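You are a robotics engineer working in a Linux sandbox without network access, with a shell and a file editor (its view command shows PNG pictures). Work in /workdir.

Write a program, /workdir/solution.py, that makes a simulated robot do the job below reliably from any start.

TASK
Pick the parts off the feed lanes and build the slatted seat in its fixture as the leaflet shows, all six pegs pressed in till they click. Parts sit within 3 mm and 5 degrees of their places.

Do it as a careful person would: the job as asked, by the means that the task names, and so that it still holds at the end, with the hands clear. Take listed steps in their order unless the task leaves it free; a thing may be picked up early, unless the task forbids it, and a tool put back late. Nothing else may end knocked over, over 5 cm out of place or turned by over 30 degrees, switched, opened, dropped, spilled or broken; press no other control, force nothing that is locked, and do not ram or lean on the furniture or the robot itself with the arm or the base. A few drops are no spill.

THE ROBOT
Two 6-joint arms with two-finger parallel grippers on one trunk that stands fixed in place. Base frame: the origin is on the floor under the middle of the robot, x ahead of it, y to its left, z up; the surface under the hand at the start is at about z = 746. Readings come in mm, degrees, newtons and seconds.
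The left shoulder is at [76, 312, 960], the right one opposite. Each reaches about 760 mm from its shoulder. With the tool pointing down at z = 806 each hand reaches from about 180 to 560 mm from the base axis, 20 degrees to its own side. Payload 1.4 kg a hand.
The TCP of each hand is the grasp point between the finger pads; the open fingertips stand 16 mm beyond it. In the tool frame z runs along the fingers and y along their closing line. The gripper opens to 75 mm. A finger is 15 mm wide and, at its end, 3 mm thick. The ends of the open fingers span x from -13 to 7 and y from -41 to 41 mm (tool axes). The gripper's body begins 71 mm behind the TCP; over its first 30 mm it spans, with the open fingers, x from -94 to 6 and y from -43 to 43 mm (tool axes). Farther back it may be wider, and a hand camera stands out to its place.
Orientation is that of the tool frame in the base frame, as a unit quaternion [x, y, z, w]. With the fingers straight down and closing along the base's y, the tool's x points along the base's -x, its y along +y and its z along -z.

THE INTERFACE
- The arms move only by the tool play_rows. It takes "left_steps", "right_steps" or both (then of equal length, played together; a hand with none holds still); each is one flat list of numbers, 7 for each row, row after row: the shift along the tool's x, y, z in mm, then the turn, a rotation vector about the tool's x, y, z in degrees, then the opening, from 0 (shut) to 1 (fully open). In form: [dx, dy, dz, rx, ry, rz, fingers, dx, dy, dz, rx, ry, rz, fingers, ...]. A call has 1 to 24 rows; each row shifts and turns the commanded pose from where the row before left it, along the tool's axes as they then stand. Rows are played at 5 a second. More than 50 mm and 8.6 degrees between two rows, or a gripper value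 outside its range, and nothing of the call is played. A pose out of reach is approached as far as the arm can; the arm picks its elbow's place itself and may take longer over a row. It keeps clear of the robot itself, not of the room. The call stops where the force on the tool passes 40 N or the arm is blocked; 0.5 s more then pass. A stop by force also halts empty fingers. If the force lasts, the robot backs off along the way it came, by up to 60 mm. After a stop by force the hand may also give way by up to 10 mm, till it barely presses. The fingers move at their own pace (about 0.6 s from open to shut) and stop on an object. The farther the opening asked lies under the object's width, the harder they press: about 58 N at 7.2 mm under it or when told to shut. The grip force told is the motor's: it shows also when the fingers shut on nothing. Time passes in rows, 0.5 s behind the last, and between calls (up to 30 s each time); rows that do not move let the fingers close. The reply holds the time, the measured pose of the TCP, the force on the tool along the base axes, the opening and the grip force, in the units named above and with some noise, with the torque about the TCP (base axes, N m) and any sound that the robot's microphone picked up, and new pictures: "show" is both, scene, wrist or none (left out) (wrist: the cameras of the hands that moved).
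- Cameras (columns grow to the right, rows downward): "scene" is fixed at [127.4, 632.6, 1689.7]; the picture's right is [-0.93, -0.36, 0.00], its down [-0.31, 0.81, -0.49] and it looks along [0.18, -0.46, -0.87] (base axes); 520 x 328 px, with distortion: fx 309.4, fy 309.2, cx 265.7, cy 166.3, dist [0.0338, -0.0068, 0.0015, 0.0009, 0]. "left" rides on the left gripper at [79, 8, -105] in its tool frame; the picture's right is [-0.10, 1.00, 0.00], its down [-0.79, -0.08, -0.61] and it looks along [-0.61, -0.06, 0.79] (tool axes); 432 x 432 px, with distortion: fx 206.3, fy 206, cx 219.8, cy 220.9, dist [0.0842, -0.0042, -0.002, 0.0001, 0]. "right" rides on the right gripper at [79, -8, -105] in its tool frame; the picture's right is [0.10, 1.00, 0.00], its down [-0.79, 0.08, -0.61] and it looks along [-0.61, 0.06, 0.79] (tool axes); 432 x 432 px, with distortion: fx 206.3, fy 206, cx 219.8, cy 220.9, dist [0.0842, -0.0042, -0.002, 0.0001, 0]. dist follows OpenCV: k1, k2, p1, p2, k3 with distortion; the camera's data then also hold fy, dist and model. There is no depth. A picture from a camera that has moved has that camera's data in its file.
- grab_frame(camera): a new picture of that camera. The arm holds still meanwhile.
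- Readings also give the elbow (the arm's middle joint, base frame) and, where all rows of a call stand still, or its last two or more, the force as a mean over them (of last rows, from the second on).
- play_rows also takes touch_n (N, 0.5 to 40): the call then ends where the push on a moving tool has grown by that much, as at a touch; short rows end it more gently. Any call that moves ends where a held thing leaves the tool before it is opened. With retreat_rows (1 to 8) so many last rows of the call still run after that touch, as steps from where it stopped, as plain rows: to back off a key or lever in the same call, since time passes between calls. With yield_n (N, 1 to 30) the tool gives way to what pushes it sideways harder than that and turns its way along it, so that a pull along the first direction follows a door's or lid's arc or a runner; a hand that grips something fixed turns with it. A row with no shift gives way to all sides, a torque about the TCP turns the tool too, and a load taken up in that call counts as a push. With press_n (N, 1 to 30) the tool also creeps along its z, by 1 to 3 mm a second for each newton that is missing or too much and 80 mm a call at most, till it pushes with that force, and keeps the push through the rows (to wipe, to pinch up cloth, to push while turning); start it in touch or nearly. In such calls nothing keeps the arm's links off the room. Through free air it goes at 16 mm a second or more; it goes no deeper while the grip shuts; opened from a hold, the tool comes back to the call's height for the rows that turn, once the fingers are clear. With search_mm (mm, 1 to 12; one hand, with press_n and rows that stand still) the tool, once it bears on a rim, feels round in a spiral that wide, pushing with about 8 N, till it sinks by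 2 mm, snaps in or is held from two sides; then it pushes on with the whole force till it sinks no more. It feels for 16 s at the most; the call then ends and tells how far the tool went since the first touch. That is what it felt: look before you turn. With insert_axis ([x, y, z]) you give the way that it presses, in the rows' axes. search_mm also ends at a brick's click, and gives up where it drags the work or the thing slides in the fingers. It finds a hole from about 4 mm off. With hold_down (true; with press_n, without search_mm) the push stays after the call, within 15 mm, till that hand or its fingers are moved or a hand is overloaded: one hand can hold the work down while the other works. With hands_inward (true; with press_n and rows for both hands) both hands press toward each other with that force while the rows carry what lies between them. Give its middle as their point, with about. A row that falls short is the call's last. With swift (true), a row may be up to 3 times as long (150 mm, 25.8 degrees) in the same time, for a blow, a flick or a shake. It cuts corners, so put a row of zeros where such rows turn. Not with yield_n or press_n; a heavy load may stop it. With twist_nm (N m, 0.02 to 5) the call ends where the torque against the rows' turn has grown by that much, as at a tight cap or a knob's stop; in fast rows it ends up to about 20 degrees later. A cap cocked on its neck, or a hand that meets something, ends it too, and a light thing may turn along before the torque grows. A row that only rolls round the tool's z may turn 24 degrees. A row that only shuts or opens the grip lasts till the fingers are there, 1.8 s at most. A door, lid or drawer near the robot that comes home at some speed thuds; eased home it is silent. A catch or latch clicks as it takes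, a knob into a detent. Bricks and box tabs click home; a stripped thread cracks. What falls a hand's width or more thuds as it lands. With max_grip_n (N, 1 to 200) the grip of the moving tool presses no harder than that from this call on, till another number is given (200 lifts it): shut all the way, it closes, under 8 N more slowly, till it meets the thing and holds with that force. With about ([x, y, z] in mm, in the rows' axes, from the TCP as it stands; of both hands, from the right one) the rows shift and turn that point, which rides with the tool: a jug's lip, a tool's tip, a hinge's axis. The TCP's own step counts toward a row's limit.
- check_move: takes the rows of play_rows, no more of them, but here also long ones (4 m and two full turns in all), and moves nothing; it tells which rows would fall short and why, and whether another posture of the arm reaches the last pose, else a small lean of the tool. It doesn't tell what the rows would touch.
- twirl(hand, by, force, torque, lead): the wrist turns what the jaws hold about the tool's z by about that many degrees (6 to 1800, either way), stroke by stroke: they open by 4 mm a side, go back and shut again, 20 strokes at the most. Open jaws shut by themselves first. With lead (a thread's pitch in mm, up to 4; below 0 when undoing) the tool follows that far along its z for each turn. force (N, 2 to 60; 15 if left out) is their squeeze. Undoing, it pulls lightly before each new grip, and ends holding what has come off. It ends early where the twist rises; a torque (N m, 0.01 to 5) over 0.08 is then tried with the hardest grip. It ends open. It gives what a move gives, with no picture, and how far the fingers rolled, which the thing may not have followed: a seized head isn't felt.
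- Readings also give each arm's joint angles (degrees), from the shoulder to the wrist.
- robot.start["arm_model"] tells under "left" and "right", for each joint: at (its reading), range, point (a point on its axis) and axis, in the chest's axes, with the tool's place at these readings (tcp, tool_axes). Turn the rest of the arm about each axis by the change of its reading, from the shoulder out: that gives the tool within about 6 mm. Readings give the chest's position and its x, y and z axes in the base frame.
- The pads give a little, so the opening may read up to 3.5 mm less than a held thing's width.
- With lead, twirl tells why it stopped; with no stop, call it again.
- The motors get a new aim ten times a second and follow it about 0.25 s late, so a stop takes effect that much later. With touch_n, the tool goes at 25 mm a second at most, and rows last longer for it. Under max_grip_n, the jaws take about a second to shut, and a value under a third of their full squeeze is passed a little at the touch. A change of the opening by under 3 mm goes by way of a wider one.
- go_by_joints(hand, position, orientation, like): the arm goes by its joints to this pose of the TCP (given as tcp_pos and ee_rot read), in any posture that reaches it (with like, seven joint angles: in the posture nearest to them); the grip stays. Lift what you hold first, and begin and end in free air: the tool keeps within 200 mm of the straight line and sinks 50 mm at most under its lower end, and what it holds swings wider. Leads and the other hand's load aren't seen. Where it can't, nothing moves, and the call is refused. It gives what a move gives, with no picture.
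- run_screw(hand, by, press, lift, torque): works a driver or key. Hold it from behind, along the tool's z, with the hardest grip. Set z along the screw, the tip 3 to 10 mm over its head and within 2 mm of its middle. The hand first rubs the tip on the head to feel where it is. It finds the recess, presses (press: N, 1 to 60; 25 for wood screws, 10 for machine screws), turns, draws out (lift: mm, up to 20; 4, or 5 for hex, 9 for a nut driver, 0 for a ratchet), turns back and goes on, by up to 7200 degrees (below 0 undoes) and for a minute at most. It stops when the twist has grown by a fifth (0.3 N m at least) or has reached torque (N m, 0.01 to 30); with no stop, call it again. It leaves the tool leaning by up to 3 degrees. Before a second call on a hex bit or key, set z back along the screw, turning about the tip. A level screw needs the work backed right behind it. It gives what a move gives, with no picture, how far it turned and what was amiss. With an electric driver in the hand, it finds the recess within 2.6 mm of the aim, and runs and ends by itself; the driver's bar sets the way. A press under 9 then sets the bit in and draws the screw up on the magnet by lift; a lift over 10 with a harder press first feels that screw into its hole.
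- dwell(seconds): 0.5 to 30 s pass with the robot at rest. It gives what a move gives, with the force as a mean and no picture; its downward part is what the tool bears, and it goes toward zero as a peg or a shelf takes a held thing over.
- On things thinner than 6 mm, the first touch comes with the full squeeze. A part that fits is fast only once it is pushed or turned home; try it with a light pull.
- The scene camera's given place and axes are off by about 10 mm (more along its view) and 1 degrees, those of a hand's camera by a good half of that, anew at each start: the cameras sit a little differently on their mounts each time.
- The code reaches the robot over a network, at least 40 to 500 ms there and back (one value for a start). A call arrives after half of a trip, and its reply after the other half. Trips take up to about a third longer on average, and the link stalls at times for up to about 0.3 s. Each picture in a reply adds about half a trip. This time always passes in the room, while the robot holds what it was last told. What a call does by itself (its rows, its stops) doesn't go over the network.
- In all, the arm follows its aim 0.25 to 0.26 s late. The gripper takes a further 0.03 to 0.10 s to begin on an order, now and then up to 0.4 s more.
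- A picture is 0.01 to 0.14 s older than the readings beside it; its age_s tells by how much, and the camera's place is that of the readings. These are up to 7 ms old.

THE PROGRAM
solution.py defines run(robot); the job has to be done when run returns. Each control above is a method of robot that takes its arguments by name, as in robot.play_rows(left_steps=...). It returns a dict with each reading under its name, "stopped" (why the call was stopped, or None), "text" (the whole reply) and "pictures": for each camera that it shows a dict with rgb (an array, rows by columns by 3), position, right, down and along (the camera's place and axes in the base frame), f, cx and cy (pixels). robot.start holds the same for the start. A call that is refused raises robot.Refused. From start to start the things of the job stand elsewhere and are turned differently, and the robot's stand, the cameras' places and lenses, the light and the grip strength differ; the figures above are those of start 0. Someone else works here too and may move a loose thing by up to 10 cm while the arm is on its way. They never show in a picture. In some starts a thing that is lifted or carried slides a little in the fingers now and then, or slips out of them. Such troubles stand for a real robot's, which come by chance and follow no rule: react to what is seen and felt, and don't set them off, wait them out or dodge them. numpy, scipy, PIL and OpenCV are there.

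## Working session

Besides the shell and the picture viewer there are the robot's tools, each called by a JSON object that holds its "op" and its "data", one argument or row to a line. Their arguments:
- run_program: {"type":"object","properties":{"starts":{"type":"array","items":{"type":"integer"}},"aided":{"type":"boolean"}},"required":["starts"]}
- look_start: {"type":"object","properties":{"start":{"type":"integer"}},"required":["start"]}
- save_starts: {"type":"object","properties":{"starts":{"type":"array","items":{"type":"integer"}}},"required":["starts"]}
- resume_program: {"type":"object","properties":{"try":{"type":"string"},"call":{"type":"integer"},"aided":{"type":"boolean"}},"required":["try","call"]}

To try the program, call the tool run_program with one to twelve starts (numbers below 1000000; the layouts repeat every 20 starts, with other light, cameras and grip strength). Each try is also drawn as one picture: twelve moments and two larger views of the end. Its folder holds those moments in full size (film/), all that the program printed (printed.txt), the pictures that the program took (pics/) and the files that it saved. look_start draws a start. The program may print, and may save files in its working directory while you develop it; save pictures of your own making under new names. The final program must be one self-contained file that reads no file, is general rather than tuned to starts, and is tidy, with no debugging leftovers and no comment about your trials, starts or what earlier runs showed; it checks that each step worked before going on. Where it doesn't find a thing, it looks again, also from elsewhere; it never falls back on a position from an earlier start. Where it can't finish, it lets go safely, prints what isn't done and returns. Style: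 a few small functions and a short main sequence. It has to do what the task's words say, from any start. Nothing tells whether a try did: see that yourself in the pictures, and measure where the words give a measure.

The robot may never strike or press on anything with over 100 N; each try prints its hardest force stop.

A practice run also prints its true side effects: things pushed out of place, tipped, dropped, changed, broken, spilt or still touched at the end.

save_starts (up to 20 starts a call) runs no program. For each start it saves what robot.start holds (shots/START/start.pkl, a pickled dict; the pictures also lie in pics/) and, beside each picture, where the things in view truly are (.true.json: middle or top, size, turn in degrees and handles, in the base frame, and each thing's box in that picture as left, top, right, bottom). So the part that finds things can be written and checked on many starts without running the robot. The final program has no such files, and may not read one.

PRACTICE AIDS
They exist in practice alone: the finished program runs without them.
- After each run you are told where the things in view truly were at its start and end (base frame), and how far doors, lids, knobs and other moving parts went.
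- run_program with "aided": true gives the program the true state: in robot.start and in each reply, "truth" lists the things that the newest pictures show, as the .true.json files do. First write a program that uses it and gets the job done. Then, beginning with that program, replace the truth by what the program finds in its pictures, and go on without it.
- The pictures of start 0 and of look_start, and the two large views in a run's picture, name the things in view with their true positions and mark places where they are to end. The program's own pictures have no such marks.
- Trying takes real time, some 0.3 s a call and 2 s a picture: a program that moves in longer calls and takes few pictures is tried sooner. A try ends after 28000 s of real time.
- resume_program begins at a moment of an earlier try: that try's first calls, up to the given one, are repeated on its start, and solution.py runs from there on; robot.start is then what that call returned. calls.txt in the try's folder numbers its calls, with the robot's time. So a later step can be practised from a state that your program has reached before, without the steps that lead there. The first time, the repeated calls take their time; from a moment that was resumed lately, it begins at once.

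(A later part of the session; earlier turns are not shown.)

View /workdir/v/a.png

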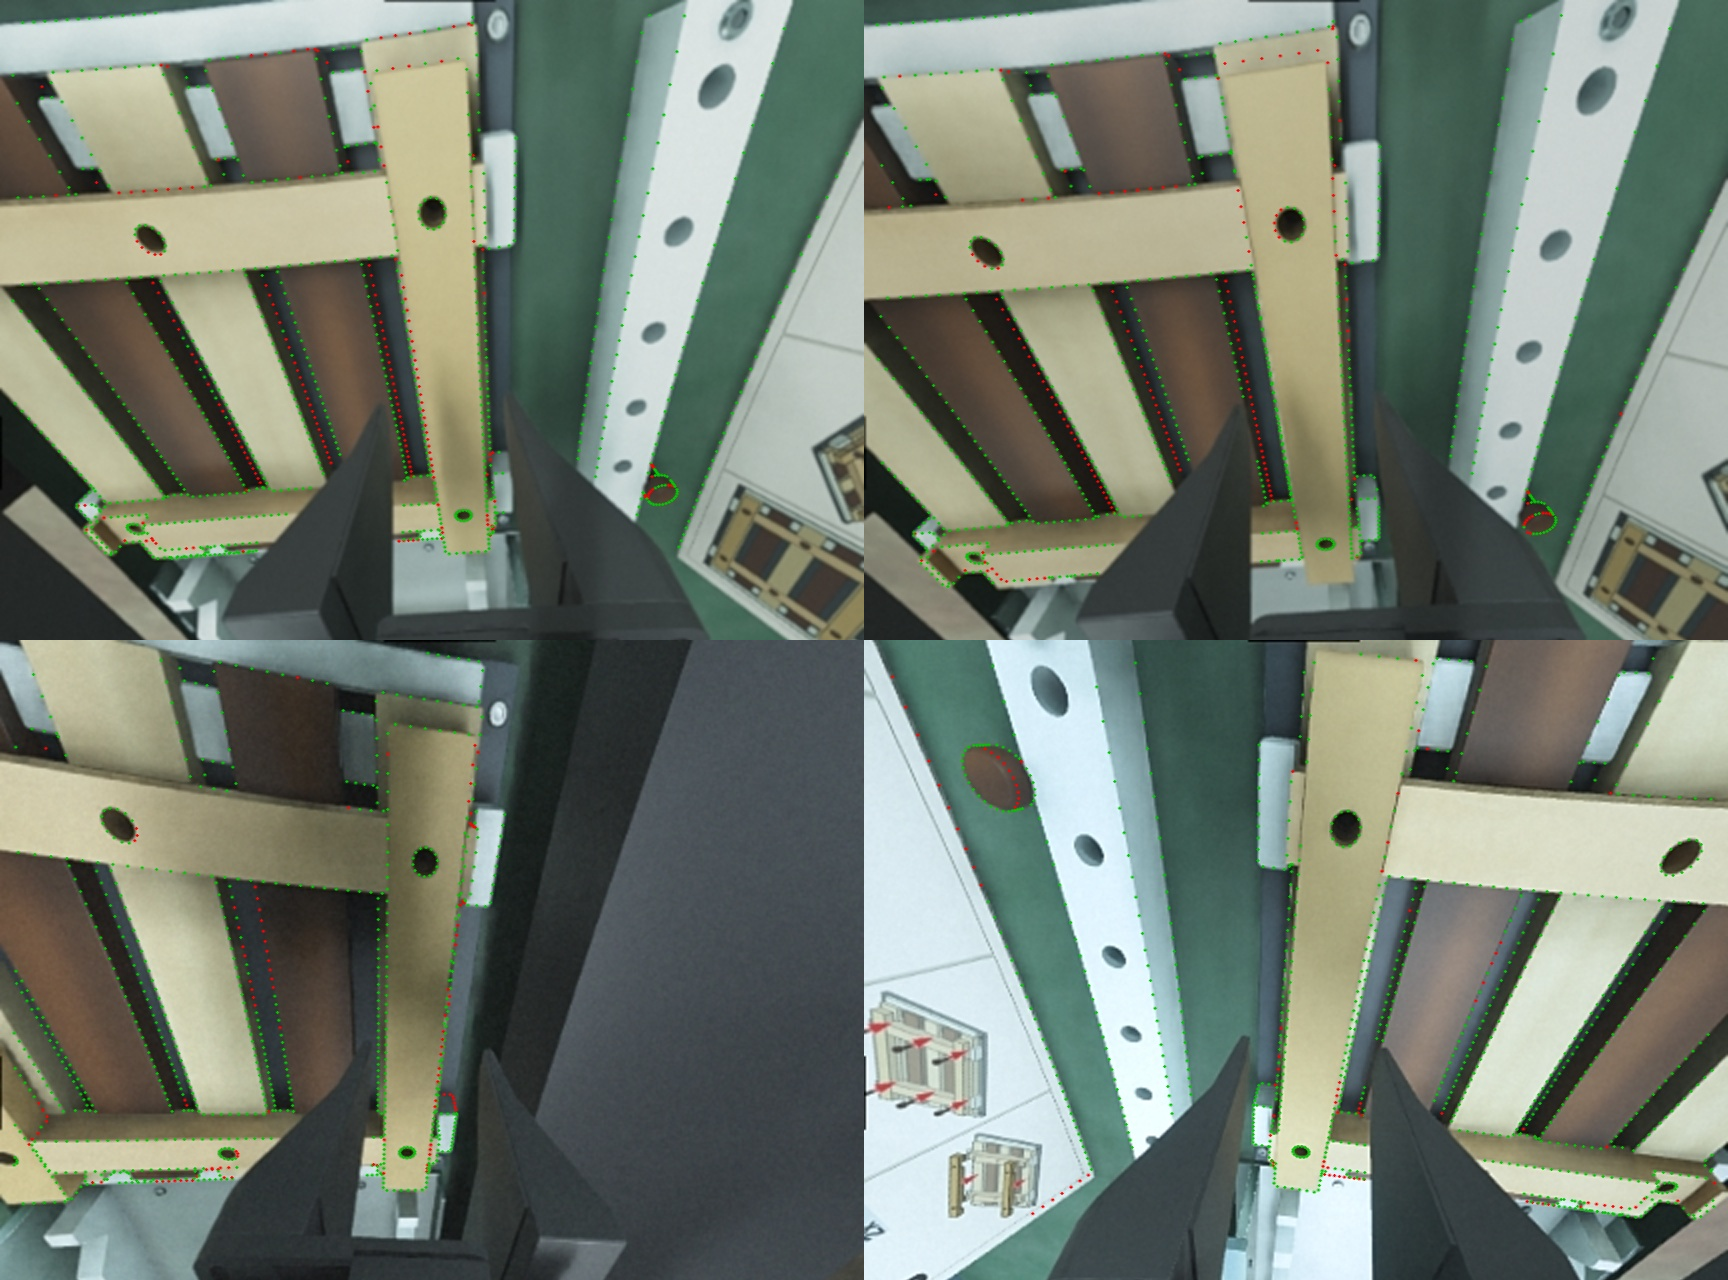

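```bash
cd /workdir; wc -l src/*.py; cat src/a_geom.py src/b_see.py
```

```text
  222 src/a_geom.py
  170 src/b_see.py
  256 src/c_arm.py
  445 src/d_survey.py
   65 src/e_hold.py
  229 src/f_parts.py
  195 src/g_pegs.py
   80 src/y_main.py
  127 src/z_debug.py
 1789 total
"""Build the slatted seat: five slats, two side rails, two cross rails, six pegs.

Box models of the fixture and the parts are fitted to the edges in the wrist pictures. Each fit also
calibrates the arm that took the picture. Lengths are in mm, angles in degrees, poses are 4 x 4 matrices.
The world frame is that of the fixture: origin in the middle of its plate, x away from the robot, z up.
"""
import itertools

import cv2
import numpy as np
from scipy.optimize import linear_sum_assignment
from scipy.spatial.transform import Rotation

inv, norm = np.linalg.inv, np.linalg.norm


class Failed(Exception):
    """A step that cannot be finished."""


# ---------------------------------------------------------------- poses

def pose(x=0, y=0, z=0, rx=0, ry=0, rz=0):
    matrix = np.eye(4)
    matrix[:3, :3] = cv2.Rodrigues(np.radians([rx, ry, rz]))[0]
    matrix[:3, 3] = x, y, z
    return matrix


def twist(matrix):
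    """The six numbers from which pose() makes this matrix."""
    return np.r_[matrix[:3, 3], Rotation.from_matrix(matrix[:3, :3]).as_rotvec(degrees=True)]


def unit(vectors):
    return vectors / (norm(vectors, axis=-1, keepdims=True) + 1e-9)


def dot(a, b):
    return (a * b).sum(-1)


def apply(matrix, points):
    """Points moved by a pose, or by each pose of a stack."""
    shift = matrix[:3, 3] if matrix.ndim == 2 else matrix[..., None, :3, 3]
    return np.asarray(points, float) @ matrix[..., :3, :3].swapaxes(-1, -2) + shift


def adjoint(matrix):
    """Turns a small twist about the axes of this pose into one about the axes of its parent frame."""
    turn, out = matrix[:3, :3], np.zeros((6, 6))
    out[:3, :3] = out[3:, 3:] = turn
    out[:3, 3:] = np.radians(np.cross(matrix[:3, 3], turn.T).T)
    return out


def spread(*sigma):
    return np.diag(np.square(sigma, dtype=float))


def between(start, end, share):
    step = twist(inv(start) @ end)
    return start @ pose(*step * share)


def grid(*axes):
    return np.array(list(itertools.product(*axes)), float)


def poses(twists):
    out = np.tile(np.eye(4), twists.shape[:-1] + (1, 1))
    out[..., :3, :3].flat = Rotation.from_rotvec(twists[..., 3:].reshape(-1, 3), degrees=True).as_matrix()
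    out[..., :3, 3] = twists[..., :3]
    return out


def about(point, turns):
    """Turns about the world's axes, made about this point instead of the origin."""
    return pose(*point) @ turns @ pose(*-point)


def raised(at, height):
    return pose(z=height) @ at


def backed(tool, by):
    return tool @ pose(z=-by)


DOWN = pose(ry=180)


# ---------------------------------------------------------------- shapes

def box(x0, x1, y0, y1, z0, z1):
    return np.sort([[x0, y0, z0], [x1, y1, z1]], axis=0).astype(float)


def inside(boxes, points):
    return ((points[:, None] > boxes[:, 0]) & (points[:, None] < boxes[:, 1])).all(2).any(1)


def free_sight(boxes, eye, points):
    """How far the eye sees toward each point before it meets one of the boxes."""
    ray = unit(points - eye)
    ray[abs(ray) < 1e-9] = 1e-9
    a, b = (boxes[:, 0] - eye) / ray[:, None], (boxes[:, 1] - eye) / ray[:, None]
    enter, leave = np.minimum(a, b).max(2), np.maximum(a, b).min(2)
    return np.where((enter < leave) & (leave > 0), enter, np.inf).min(1)


def hidden(boxes, eye, points):
    """Which points lie behind one of the boxes."""
    return free_sight(boxes, eye, points) < norm(points - eye, axis=1) - 0.8


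def box_edges(boxes, fillet, pitch=5):
    """Samples on the outer edges of a body made of boxes: point, direction, the two faces' normals, fillet."""
    axes, out = np.eye(3), []
    for (low, high), a, i, j in itertools.product(boxes, range(3), (0, 1), (0, 1)):
        u, v = (a + 1) % 3, (a + 2) % 3
        one, two = axes[u] * (2 * i - 1), axes[v] * (2 * j - 1)
        count = max(1, round((high[a] - low[a]) / pitch))
        for k in range(count):
            point = low + (high - low) * (axes[a] * (k + 0.5) / count + axes[u] * i + axes[v] * j)
            if not inside(boxes, point + 0.1 * np.array([one - two, two - one, one + two])).any():
                out.append((point, axes[a], one, two, fillet))
    return out


def rim_edges(x, z, radius, face=1, fillet=0, count=14):
    """Samples round a level circle: the mouth of a hole, or with a fillet the end of a cylinder."""
    out = []
    for angle in np.arange(count) * 2 * np.pi / count:
        radial, up = np.array([np.cos(angle), np.sin(angle), 0]), np.array([0, 0, face])
        out.append(([x, 0, z] + radius * radial, np.cross([0, 0, 1], radial), up, radial if fillet else up, fillet))
    return out


def outline_edge(point, along, radius=0):
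    """A sample that is in sight from all sides: on a plain line, or on the flank of a cylinder round it."""
    return point, along, np.zeros(3), np.zeros(3), radius


class Shape:
    def __init__(self, boxes, edges, bright=False):
        self.boxes, self.bright = np.array(boxes).reshape(-1, 2, 3), bright
        self.points, self.along, self.one, self.two, self.fillet = (np.array(column, float) for column in zip(*edges))


def bar(size, notch_at, notch_width, notch_depth, holes):
    """A part along x with two notches in its top, or with a negative depth in its underside."""
    length, width, height = np.array(size) / 2
    cuts = [-length, *np.sort([s * notch_at + t * notch_width / 2 for s in (-1, 1) for t in (-1, 1)]), length]
    thin = (-height, height - notch_depth) if notch_depth > 0 else (-height - notch_depth, height)
    boxes = np.array([box(a, b, -width, width, *(thin if k % 2 else (-height, height)))
                      for k, (a, b) in enumerate(zip(cuts, cuts[1:]))])
    rims = [rim_edges(x, z, 5.35, face) for x in holes
            for z, face in zip(thin if abs(x) == notch_at else (-height, height), (-1, 1))]
    shape = Shape(boxes, box_edges(boxes, 0.7) + sum(rims, []))
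    shape.size, shape.holes = np.array(size, float), holes
    shape.corners = grid((-length, length), (-width, width), (-height, height))
    return shape


def fixture_shape():
    boxes = []
    for s in (-1, 1):
        boxes += [box(x - 7.7, x + 7.7, s * 112, s * 134, 0, 8.4) for x in (-87, -29, 29, 87)]
        boxes += [box(s * 137.4, s * 151.1, y - 20, y + 20, 0, 23.7) for y in (-90, 90)]
        boxes += [box(-136.5, 136.5, s * 140.3, s * 153, 0, 8.6)]
    return Shape(boxes, box_edges(np.array(boxes), 1.8, 4), bright=True)


def stand_shape():
    """The peg rack behind the fixture and the end walls of the feed lanes."""
    boxes = np.array([box(204, 237.2, -135.5, 135.5, -11, 27.6),
                      box(146.5, 171.2, -440, -168, -11, 70.3), box(146.5, 171.2, 168, 530, -11, 70.3)])
    return Shape(boxes, [edge for edge in box_edges(boxes, 1, 8) if edge[0][0] > 200 or edge[0][2] > 69])


def leaflet_shape():
    """The leaflet's front page, with x up the page and z out of it, and the room behind it."""
    page = box_edges(box(0, 297, -210, 210, -0.3, 0)[None], 0, 8)
    return Shape([box(0, 297, -210, 210, -150, -0.3)], page, bright=True)


def peg_shape():
    """A peg along z, with the middle of its head at the origin."""
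    boxes, edges = [], rim_edges(0, -40, 4.8, -1, 0.7, 12) + rim_edges(0, -5, 9, -1, 0.7, 28) + rim_edges(0, 5, 9, 1, 0.7, 28)
    for low, high, r in ((-40, -5, 4.8), (-5, 5, 9)):
        boxes += [box(-r * np.cos(a), r * np.cos(a), -r * np.sin(a), r * np.sin(a), low, high) for a in (0.3, 0.79, 1.27)]
        edges += [outline_edge([0, 0, z], [0, 0, way], r) for z in np.arange(low + 1.5, high - 1, 1.5) for way in (-1, 1)]
    return Shape(boxes, edges)


FINGER_OUTSIDE = np.array([[7, 21.3, -45.1], [7, 14.7, -29.3], [7, 7.1, -11], [7, 4.3, 4.8], [7, 2.9, 12.6]])
FINGER_BACK = np.array([[-6.3, 0, 14.9], [-17.2, 0, 2.5], [-25.2, 0, -9.7], [-36.2, 0, -26.4]])
FINGER_TIP = np.array([[6.5, 0.2, 16.2], [6.5, 1.6, 16.2]])
FINGER_ROOT = np.array([[7, 23, -62], [7, 0, -62], [-62, 0, -62]])


def finger_line(line, opening, side):
    return (line + [0, opening / 2, 0]) * [1, side, 1]


def finger_shape(opening):
    """The outline of both fingers as the hand's camera sees it, in the tool frame."""
    edges = []
    for side, line in itertools.product((-1, 1), (FINGER_OUTSIDE, FINGER_BACK, FINGER_TIP)):
        line = finger_line(line, opening, side)
        edges += [outline_edge(a + t * (b - a), unit(b - a))
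                  for a, b in zip(line, line[1:]) for t in (0.1, 0.3, 0.5, 0.7, 0.9)]
    return Shape([], edges)


FIXTURE, STAND, LEAFLET, PEG = fixture_shape(), stand_shape(), leaflet_shape(), peg_shape()
SHAPES = {"pale slat": bar((280, 42, 18), 90, 28, 5, (-90, 90)),
          "brown slat": bar((280, 42, 18), 90, 28, 5, ()),
          "side rail": bar((274, 27, 28), 116, 33, 10, (-116, 0, 116)),
          "cross rail": bar((262, 32, 19), 90, 28, -9, (-90, 90))}
TABLE = -10.0


# ---------------------------------------------------------------- seeing

class Thing:
    """A shape with a pose and its covariance. The pose of a held thing is kept in the camera's frame."""

    def __init__(self, kind, shape, at, cov, held=False, support=0.0, samples=0):
        self.kind, self.shape, self.pose, self.cov, self.held = kind, shape, at, cov, held
        self.support, self.samples, self.matched, self.clicked = support, samples, 0, False


class View:
    """A picture, with the pose of its camera in the world and that pose's covariance.

    Colours are balanced on the grey gripper, which fills the middle of the picture's lower edge.
    """

    def __init__(self, picture, camera, cov):
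        self.rgb, self.pose, self.cov = picture["rgb"].astype(np.float32), camera, cov
        self.lens = np.array([[picture["f"], 0, picture["cx"]], [0, picture["fy"], picture["cy"]], [0, 0, 1]])
        self.dist = np.array(picture["dist"], float)
        self.smooth = cv2.GaussianBlur(self.rgb, (0, 0), 0.6)
        self.clear = np.zeros(self.rgb.shape[:2], np.float32)
        self.clear[4:-4, 4:-4] = 1
        red, green, blue = np.moveaxis(self.smooth / unit(self.rgb[-30:, 150:-150].mean((0, 1))) / 3 ** 0.5, 2, 0)
        self.redness = cv2.GaussianBlur((red - green) / (red + green + 20), (0, 0), 1.5).astype(np.float32)
        warm, glare = cv2.blur((red - blue) / (red + blue + 20), (3, 3)) > 0.06, self.smooth[..., 0] > 248
        self.wooden = np.where(glare, self.smooth[..., 2] < 245, np.where(warm, 1, -1))

    def project(self, points):
        """Pixels of points given in the camera's frame."""
        depth = np.maximum(points[..., 2], 1)
        x, y = points[..., 0] / depth, points[..., 1] / depth
        r2, (k1, k2, p1, p2) = np.minimum(x * x + y * y, 4), self.dist[:4]
        scale = 1 + k1 * r2 + k2 * r2 * r2
        x, y = x * scale + 2 * p1 * x * y + p2 * (r2 + 2 * x * x), y * scale + p1 * (r2 + 2 * y * y) + 2 * p2 * x * y
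        return np.stack([x, y], -1) * np.diag(self.lens)[:2] + self.lens[:2, 2]

    def pixels(self, points):
        return self.project(apply(inv(self.pose), points))

    def rays(self, pixels):
        flat = cv2.undistortPoints(np.vstack([[0.0, 0.0], pixels])[:, None], self.lens, self.dist)[1:, 0]
        return np.c_[flat, np.ones(len(flat))] @ self.pose[:3, :3].T

    def on_level(self, pixels, height):
        rays, eye = self.rays(pixels), self.pose[:3, 3]
        return eye + rays * (height - eye[2]) / rays[:, 2:]

    def mask_hand(self, mount, opening):
        outline = lambda points: np.round(self.project(apply(inv(mount), points))).astype(np.int32)
        for side in (-1, 1):
            edge = np.vstack([FINGER_ROOT[:1], FINGER_OUTSIDE, FINGER_TIP[::-1], FINGER_BACK, FINGER_ROOT[2:]])
            cv2.fillPoly(self.clear, [outline(finger_line(edge, opening, side))], 0)
        root = outline([[7, y, -52] for y in (-70, 0, 70)])
        cv2.fillPoly(self.clear, [np.vstack([root, [[root[2, 0], 999], [root[0, 0], 999]]]).astype(np.int32)], 0)
        self.clear = cv2.erode(self.clear, np.ones((5, 5)))

    def seen_from(self, thing):
        return thing.pose if thing.held else inv(self.pose) @ thing.pose


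def sample(image, pixels):
    pixels = pixels.astype(np.float32)
    flat = pixels.reshape(pixels.shape[0], -1, 2)
    out = cv2.remap(image, flat[..., 0], flat[..., 1], cv2.INTER_LINEAR)
    return out.reshape(pixels.shape[:-1] + image.shape[2:])


def project_edges(view, shape, places, pick=slice(None)):
    """For each place of the shape before the camera: its edge samples, their pixels, outward normals and weights."""
    turn, shift = places[:, :3, :3], places[:, None, :3, 3]
    along, one, two, corner = shape.along[pick], shape.one[pick], shape.two[pick], (shape.one + shape.two)[pick]
    sight = unit(-shift @ turn - shape.points[pick])
    least, most = np.sort([dot(sight, one), dot(sight, two)], axis=0)
    contour = (least < 0) & (most > 0.08) | ~corner.any(1)
    crease = (least > 0.15) & (corner[:, 2] > 0 if shape.bright else True)
    aside = unit(np.cross(along, sight))
    aside *= np.where(dot(aside, corner) < 0, -1, 1)[..., None]
    points = shape.points[pick] + shape.fillet[pick, None] * (np.where(crease[..., None], unit(corner), aside) - corner)
    at = lambda p: apply(places, p)
    pixels = view.project(at(points))
    step, outward = (view.project(at(points + way)) - pixels for way in (0.5 * along, corner * [0.3, 0.3, 0]))
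    normal = unit(step)[..., ::-1] * [1, -1]
    normal *= np.where(dot(outward, normal) < 0, -1, 1)[..., None]
    in_sight = (norm(step, axis=-1) > 0.1) & (at(points)[..., 2] > 15) & (sample(view.clear, pixels) > 0.9)
    return points, pixels, normal, (contour + 0.6 * crease) * in_sight


def rate(view, shape, places, blur, most=160):
    """How well the picture's edges agree with the shape at each of these places before the camera."""
    image = cv2.GaussianBlur(np.sqrt(view.rgb + 10), (0, 0), blur)
    gx, gy = (cv2.Sobel(image, -1, *order) * blur for order in ((1, 0), (0, 1)))
    pick = np.random.default_rng(0).permutation(len(shape.points))[:most * 3]
    scores = []
    for chunk in np.array_split(places, len(places) // 400 + 1):
        _, pixels, normal, weight = project_edges(view, shape, chunk, pick)
        x, y, nx, ny = sample(gx, pixels), sample(gy, pixels), normal[..., :1], normal[..., 1:]
        across, along = x * nx + y * ny, norm(x * ny - y * nx, axis=-1)
        across = np.maximum(-across.sum(-1), 0) / 3 ** 0.5 if shape.bright else norm(across, axis=-1)
        scores.append(((np.sqrt(across) - np.sqrt(along)) * weight).sum(1) / (weight.sum(1) + 0.08 * len(pick)))
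    return np.concatenate(scores)


def find_edges(view, shape, pixels, normal, reach):
    """The offset along each normal to the likeliest edge in the picture, and that edge's strength."""
    steps = np.arange(-int(2.5 * reach + 1.5) - 0.5, int(2.5 * reach + 1.5) + 0.6, 0.5)
    line = pixels[:, None] + normal[:, None] * steps[:, None]
    profile = sum(sample(view.smooth, line + k * normal[:, None, ::-1] * [1, -1]) for k in (-1, 0, 1)) / 3
    slope, steps = profile[:, 2:] - profile[:, :-2], steps[2:-2]
    slope = np.maximum(-slope.mean(2), 0) if shape.bright else norm(slope, axis=2) / 3 ** 0.5
    before, here, after = slope[:, :-2], slope[:, 1:-1], slope[:, 2:]
    peak = (here >= before) & (here > after) & (here > (12 if shape.bright else 3.5))
    best = (np.arange(len(here)), (peak * np.sqrt(here) * np.exp(-0.5 * (steps / reach) ** 2)).argmax(1))
    fine = 0.25 * (before - after)[best] / np.minimum((before - 2 * here + after)[best], -1e-6)
    return steps[best[1]] + fine, (here * peak)[best]


def match(view, thing, things, reach):
    """Pair the thing's visible edge samples with edges in the picture."""
    place = view.seen_from(thing)
    points, pixels, normal, weight = (a[0] for a in project_edges(view, thing.shape, place[None]))
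    index, lifted = np.flatnonzero(weight), points + thing.shape.fillet[:, None] * (thing.shape.one + thing.shape.two)
    for other in things:
        if len(index) and len(other.shape.boxes):
            back = inv(view.seen_from(other))
            index = index[~hidden(other.shape.boxes, back[:3, 3], apply(back @ place, lifted[index]))]
    thing.samples, thing.support, thing.matched = len(index), 0.0, 0
    if len(index) < 6:
        return None
    offset, strength = find_edges(view, thing.shape, pixels[index], normal[index], reach)
    met = (strength > 0) & (abs(offset) < 0.9)
    thing.support, thing.matched = np.average(met, weights=weight[index] ** 3), met.sum()
    found = pixels[index] + normal[index] * offset[:, None]
    return points[index], found, normal[index], weight[index] * np.minimum(strength / 20, 1)


def linearise(view, place, points, found, normal):
    """The pixel errors of matched samples, and their derivatives by a twist of the thing."""
    error = lambda p: dot(view.project(apply(place, p)) - found, normal)
    now = error(points)
    by_shift = np.array([error(points + 0.01 * axis) - now for axis in np.eye(3)]).T / 0.01
    return now, np.c_[by_shift, np.radians(np.cross(points, by_shift))]


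def fit(view, things, reaches=(3, 2, 1.5, 1, 1), scenery=()):
    """Move the camera and the things, each within its covariance, until their edges lie on the picture's."""
    items = [view, *things]
    first, prior = [inv(item.pose) for item in items], [inv(item.cov) for item in items]
    for reach in reaches:
        matches = [match(view, thing, [*things, *scenery], reach) for thing in things]
        for _ in range(2):
            info, pull = np.zeros((len(items) * 6,) * 2), np.zeros(len(items) * 6)
            for k, item in enumerate(items):
                own = np.arange(6) + 6 * k
                info[np.ix_(own, own)] += prior[k]
                pull[own] += prior[k] @ twist(first[k] @ item.pose)
                if k and matches[k - 1]:
                    place = view.seen_from(item)
                    error, slope = linearise(view, place, *matches[k - 1][:3])
                    slope = np.c_[-slope @ adjoint(inv(place)) * (not item.held), slope]
                    weight, both = matches[k - 1][3] / (1 + (2 * error / reach) ** 2), np.r_[0:6, own]
                    info[np.ix_(both, both)] += slope.T @ (slope * weight[:, None])
                    pull[both] += slope.T @ (weight * error)
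            for item, step in zip(items, -np.linalg.solve(info, pull).reshape(-1, 6)):
                item.pose = item.pose @ pose(*step)
    cov = inv(info)
    for k, item in enumerate(items):
        item.cov = cov[6 * k:6 * k + 6, 6 * k:6 * k + 6]
```

```bash
cd /workdir; cat src/c_arm.py
```

```text
# ---------------------------------------------------------------- the arms

JOINT_RANGE = np.array([[-148, 173], [-88, 118], [22, 175], [-88, 88], [2, 178], [-118, 118]], float)
LINK_MASSES = ((1, (0, 0, 130), 1.3), (2, (-50, 0, 120), 0.9), (3, (0, 0, 40), 0.4), (4, (0, 0, 20), 0.35),
               (5, (8, 0, 70), 0.7))


def joint_axes(side):
    return np.array([(0, 0, -side), (0, 1, 0), (0, 1, 0), (0, 1, 0), (-side, 0, 0), (0, 0, -side)], float)


def link_frames(side, joints):
    """The frame behind each joint and last that of the tool, in the robot's base frame."""
    links = ((60, 300 * side, 960), (20, 0, 0), (0, 0, 264), (-60, 0, 245), (0, 0, 73.7), (0, 0, 0))
    turns = joint_axes(side) * (joints - [0, 0, 0, 0, 90, 0])[..., None]
    steps = poses(np.concatenate([np.broadcast_to(links, turns.shape), turns], -1))
    return list(itertools.accumulate([*np.moveaxis(steps, -3, 0), pose(44, 0, 166.5)], np.matmul))


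def solve_joints(side, tools):
    """The joint angles for tool poses in the base frame; beyond reach, the elbow's leaves its range."""
    x, z = tools[..., :3, 0], tools[..., :3, 2]
    wrist = tools[..., :3, 3] - 166.5 * z - 44 * x - [60, 300 * side, 960]
    yaw, out = np.arctan2(wrist[..., 1], wrist[..., 0]), unit(wrist * [1, 1, 0])
    across = np.cross([0, 0, 1], out)
    pitch = np.arctan2(dot(z, out), z[..., 2]) % (2 * np.pi)
    r, h = dot(wrist, out) - 20 - 73.7 * np.sin(pitch), wrist[..., 2] - 73.7 * np.cos(pitch)
    bend = np.arccos(np.clip((r * r + h * h - 264 ** 2 - 252.2 ** 2) / (2 * 264 * 252.2), -1, 1))
    shoulder = np.arctan2(r, h) - np.arctan2(252.2 * np.sin(bend), 264 + 252.2 * np.cos(bend))
    elbow, unrolled = bend + np.arctan2(60, 245), unit(np.cross(across, z))
    roll = np.arctan2(dot(x, np.cross(z, unrolled)), dot(x, unrolled))
    lean = np.pi / 2 + side * np.arcsin(np.clip(dot(z, across), -1, 1))
    return np.degrees(np.stack([-side * yaw, shoulder, elbow, pitch - shoulder - elbow, lean, -side * roll], -1))


def trunk_gap(readings, opening):
    """How far the hand keeps from the space round the arms' platform, which the robot does not let it enter."""
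    sides = [(x, max(opening / 2 + 20.5, 36), -57) for x in (3, -91)] + [(-90, 36, -136), (0, opening / 2 + 3.5, 0)]
    points = apply(readings, [*sides, *np.multiply(sides, [1, -1, 1]), (94, 0, -126)])
    return np.maximum(points[..., 0] - 170, points[..., 2] - 877).min(-1)


def gravity_torques(side, joints):
    frames = np.array(link_frames(side, joints)[:6])
    axes, moments = np.einsum("jab,jb->ja", frames[:, :3, :3], joint_axes(side)), np.zeros((6, 3))
    for link, centre, mass in LINK_MASSES:
        moments[:link + 1] += (apply(frames[link], centre) - frames[:link + 1, :3, 3]) * mass * 9.81e-3
    return moments[:, 0] * axes[:, 1] - moments[:, 1] * axes[:, 0]


class Calibration:
    """A Kalman filter for where an arm's camera truly is at given joint readings.

    Its state: the base's shift and turn, the joints' offsets, their flex under the arm's weight, the
    camera's shift on its mount, and a rest that only holds near the last posture.
    """
    REST = np.array([1.0, 1.0, 1.0, 0.25, 0.25, 0.25])

    def __init__(self, side, mount):
        self.side, self.mount, self.base, self.joints = side, mount, np.eye(4), np.zeros(6)
        self.state = np.r_[np.zeros(10), 0, 0.03, 0, 0.85, 1.8, 0, np.zeros(12)]
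        self.cov = spread(15, 15, 4, 3, 1, 1, 2, 2, 2, 4, 0.01, 0.12, 0.2, 0.4, 0.6, 0.01,
                          1.5, 1.5, 1.5, 0.5, 0.5, 0.5, *self.REST)

    def camera(self, joints, state=None, torques=None):
        s = self.state if state is None else state
        torques = gravity_torques(self.side, joints) if torques is None else torques
        tool = link_frames(self.side, joints + s[4:10] + s[10:16] * torques)[-1]
        return pose(*s[:3], rz=s[3]) @ self.base @ tool @ self.mount @ pose(*s[16:22] + s[22:])

    def joints_for(self, tools):
        """Roughly the joint readings at which the tool truly has these poses."""
        s = self.state
        tools = inv(pose(*s[:3], rz=s[3]) @ self.base) @ tools @ self.mount @ inv(self.mount @ pose(*s[16:22]))
        return solve_joints(self.side, tools) - s[4:10] - s[10:16] * [0, 11, 5, 0, 0, 0]

    def predict(self, joints):
        """The camera's pose and covariance."""
        keep = 0.9 * np.exp(-norm(joints - self.joints) / 30)
        fade = np.r_[np.ones(22), [keep] * 6]
        self.state, self.joints = self.state * fade, joints
        self.cov = self.cov * np.outer(fade, fade) + spread(*np.zeros(22), *self.REST) * (1 - keep ** 2)
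        torques = gravity_torques(self.side, joints)
        self.guess = self.camera(joints, None, torques)
        self.slope = np.array([twist(inv(self.guess) @ self.camera(joints, self.state + 0.01 * axis, torques))
                               for axis in np.eye(28)]).T / 0.01
        return self.guess, self.slope @ self.cov @ self.slope.T

    def update(self, view):
        before = self.slope @ self.cov @ self.slope.T
        gain = self.cov @ self.slope.T @ inv(before)
        self.state = self.state + gain @ twist(inv(self.guess) @ view.pose)
        self.cov = self.cov - gain @ (before - view.cov) @ gain.T


def told_camera(picture):
    axes = np.array([picture["right"], picture["down"], picture["along"]]).T
    return pose(*picture["position"], *Rotation.from_matrix(axes).as_rotvec(degrees=True))


class Arm:
    """One arm. Its moves take true tool poses in the world frame."""

    def __init__(self, robot, name):
        self.robot, self.name, self.side = robot, name, 1 if name == "left" else -1
        self.load, self.fingers, self.heard = None, 1.0, ""
        self.read(robot.start)
        self.aim, self.lag = self.reading, np.eye(4)
        self.told_mount = inv(self.reading) @ told_camera(robot.start["pictures"][name])
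        self.calibration = Calibration(self.side, self.told_mount)

    def read(self, reply):
        turn = Rotation.from_quat(reply[self.name + "_ee_rot"]).as_rotvec(degrees=True)
        self.reading = pose(*reply[self.name + "_tcp_pos"], *turn)
        self.opening, self.reply = reply[self.name + "_grip_width"], reply
        self.force = np.array(reply[self.name + "_ft_force"])

    @property
    def joints(self):
        return solve_joints(self.side, self.reading)

    @property
    def mount(self):
        return self.calibration.mount

    def tool(self, joints=None):
        return self.calibration.camera(self.joints if joints is None else joints) @ inv(self.mount)

    def held(self):
        """The pose of the load in the tool's frame."""
        return self.mount @ self.load.pose

    def carried(self):
        """The pose of the load in the world."""
        return self.tool() @ self.held()

    def holding(self, at):
        """The tool pose that puts the load at this pose."""
        return at @ inv(self.held())

    def reading_for(self, goal):
        """The pose that the arm reads when its tool truly is at the goal."""
        reading = inv(self.calibration.base) @ goal
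        for _ in range(3):
            joints = solve_joints(self.side, reading)
            reading = link_frames(self.side, joints)[-1] @ inv(self.tool(joints)) @ goal
        return reading

    def slack(self, goals, opening=None):
        """The degrees left to the end of a joint's range at each goal, or with an opening the mm to the trunk if less."""
        joints = self.calibration.joints_for(goals)
        slack = np.minimum(joints - JOINT_RANGE[:, 0], JOINT_RANGE[:, 1] - joints).min(-1)
        return np.minimum(slack, trunk_gap(link_frames(self.side, joints)[-1], opening)) if opening else slack

    def within_reach(self, goal):
        """The goal, with the tool leaning outward as far as the arm needs it to."""
        out = goal[:3, 3] - apply(self.calibration.base, [60, 300 * self.side, 0])
        axis, leans = np.cross(out, [0, 0, 1]) / norm(out[:2]), []
        for angle in range(0, 46, 3):
            leans.append(about(goal[:3, 3], pose(0, 0, 0, *axis * angle)) @ goal)
            if self.slack(leans[-1]) > 4:
                break
        return max(leans, key=self.slack)

    def off_trunk(self, aim):
        """The aim, with the hand leaning away from the trunk as far as it has to."""
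        leans = about(aim[:3, 3], poses(grid(*[[0]] * 4, range(16), [0]))) @ aim
        return leans[np.minimum(trunk_gap(leans, max(self.opening, 75 * self.fingers)), 3).argmax()]

    def play(self, path, wait=0, free=True, **options):
        """Play a path of readings. In free air the arm's present lag behind its aim is made up for."""
        if free:
            self.lag = inv(self.reading) @ self.aim
        rows = []
        for point in path:
            point = self.off_trunk(point @ self.lag)
            step = twist(inv(self.aim) @ point)
            count = int(max(norm(step[:3]) / 45, norm(step[3:]) / 8)) + 1
            points = [between(self.aim, point, k / count) for k in range(count + 1)]
            rows += [[*twist(inv(a) @ b), self.fingers] for a, b in zip(points, points[1:])]
            self.aim = point
        rows += [[0, 0, 0, 0, 0, 0, self.fingers]] * wait
        for k in range(0, len(rows), 24):
            steps = {self.name + "_steps": [float(v) for row in rows[k:k + 24] for v in row]}
            self.read(self.robot.play_rows(**steps, **options))
            self.heard += self.reply["text"]
            stopped = self.reply["stopped"] or "out of reach" in self.reply["text"]
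            if stopped:
                self.aim, self.lag = self.reading, np.eye(4)
            if self.load and self.opening < 4:
                kind, self.load = self.load.kind, None
                raise Failed(f"the {kind} slipped out of the fingers")
            if stopped:
                return False
        return True

    def move(self, *goals, speed=30, **options):
        """Go through the goals in straight lines, at that many mm a row."""
        path, last = [], self.reading
        for goal in map(self.reading_for, goals):
            count = int(norm(goal[:3, 3] - last[:3, 3]) / speed) + 1
            path += [between(last, goal, (k + 1) / count) for k in range(count)]
            last = goal
        return self.play(path, **options)

    def press(self, *goals, speed=3, **options):
        """Aim through goals that lie beyond what the tool touches: the soft joints turn that into a push."""
        path, last = [], self.aim @ inv(self.lag)
        for goal in map(self.reading_for, goals):
            step = twist(inv(last) @ goal)
            count = int(max(norm(step[:3]), 1.5 * norm(step[3:])) / speed) + 1
            path += [between(last, goal, (k + 1) / count) for k in range(count)]
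            last = goal
        return self.play(path, free=False, **options)

    def relax(self):
        self.press(self.tool(), speed=6)

    def swing(self, goal):
        """Go to the goal by the joints, starting and stopping softly."""
        change = solve_joints(self.side, self.reading_for(goal)) - self.joints
        count = int(max(abs(change[:3]).max() / 4, abs(change).max() / 6)) + 2
        shares = (1 - np.cos(np.linspace(0, np.pi, count + 1)[1:])) / 2
        return self.play([link_frames(self.side, self.joints + change * share)[-1] for share in shares])

    def settle(self, goal, within, most=15):
        """Move to the goal, and on in small steps against the joints' friction until the readings agree."""
        for k, share in enumerate((1, 0.7, *[0.45] * 8)):
            miss = twist(inv(self.tool()) @ goal)
            if norm(miss * [1, 1, 1, 1.5, 1.5, 1.5]) < within + 0.25 * k or not self.move(between(self.tool(), goal, share)):
                break
        print("    settled", k, twist(inv(self.tool()) @ goal)) #D
        if norm((goal - self.tool())[:3, 3]) > most:
            raise Failed(f"the {self.name} hand did not get to its place")

    def grip(self, opening, **options):
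        wait = 2 + int(abs(opening / 75 - self.fingers) * 4)
        self.fingers = min(opening / 75, 1.0)
        self.play([], wait=wait, free=False, **options)

    def picture(self):
        """A picture taken once the arm is at rest."""
        for _ in range(4):
            picture, before = self.robot.grab_frame(camera=self.name)["pictures"][self.name], self.reading
            self.reading = told_camera(picture) @ inv(self.told_mount)
            if norm((self.reading - before)[:3, 3]) < 2:
                break
            print("  moved", twist(inv(before) @ self.reading)) #D
        return picture

    def view(self, picture=None, joints=None):
        view = View(picture or self.picture(), *self.calibration.predict(self.joints if joints is None else joints))
        view.mask_hand(self.mount, self.opening)
        return view
```

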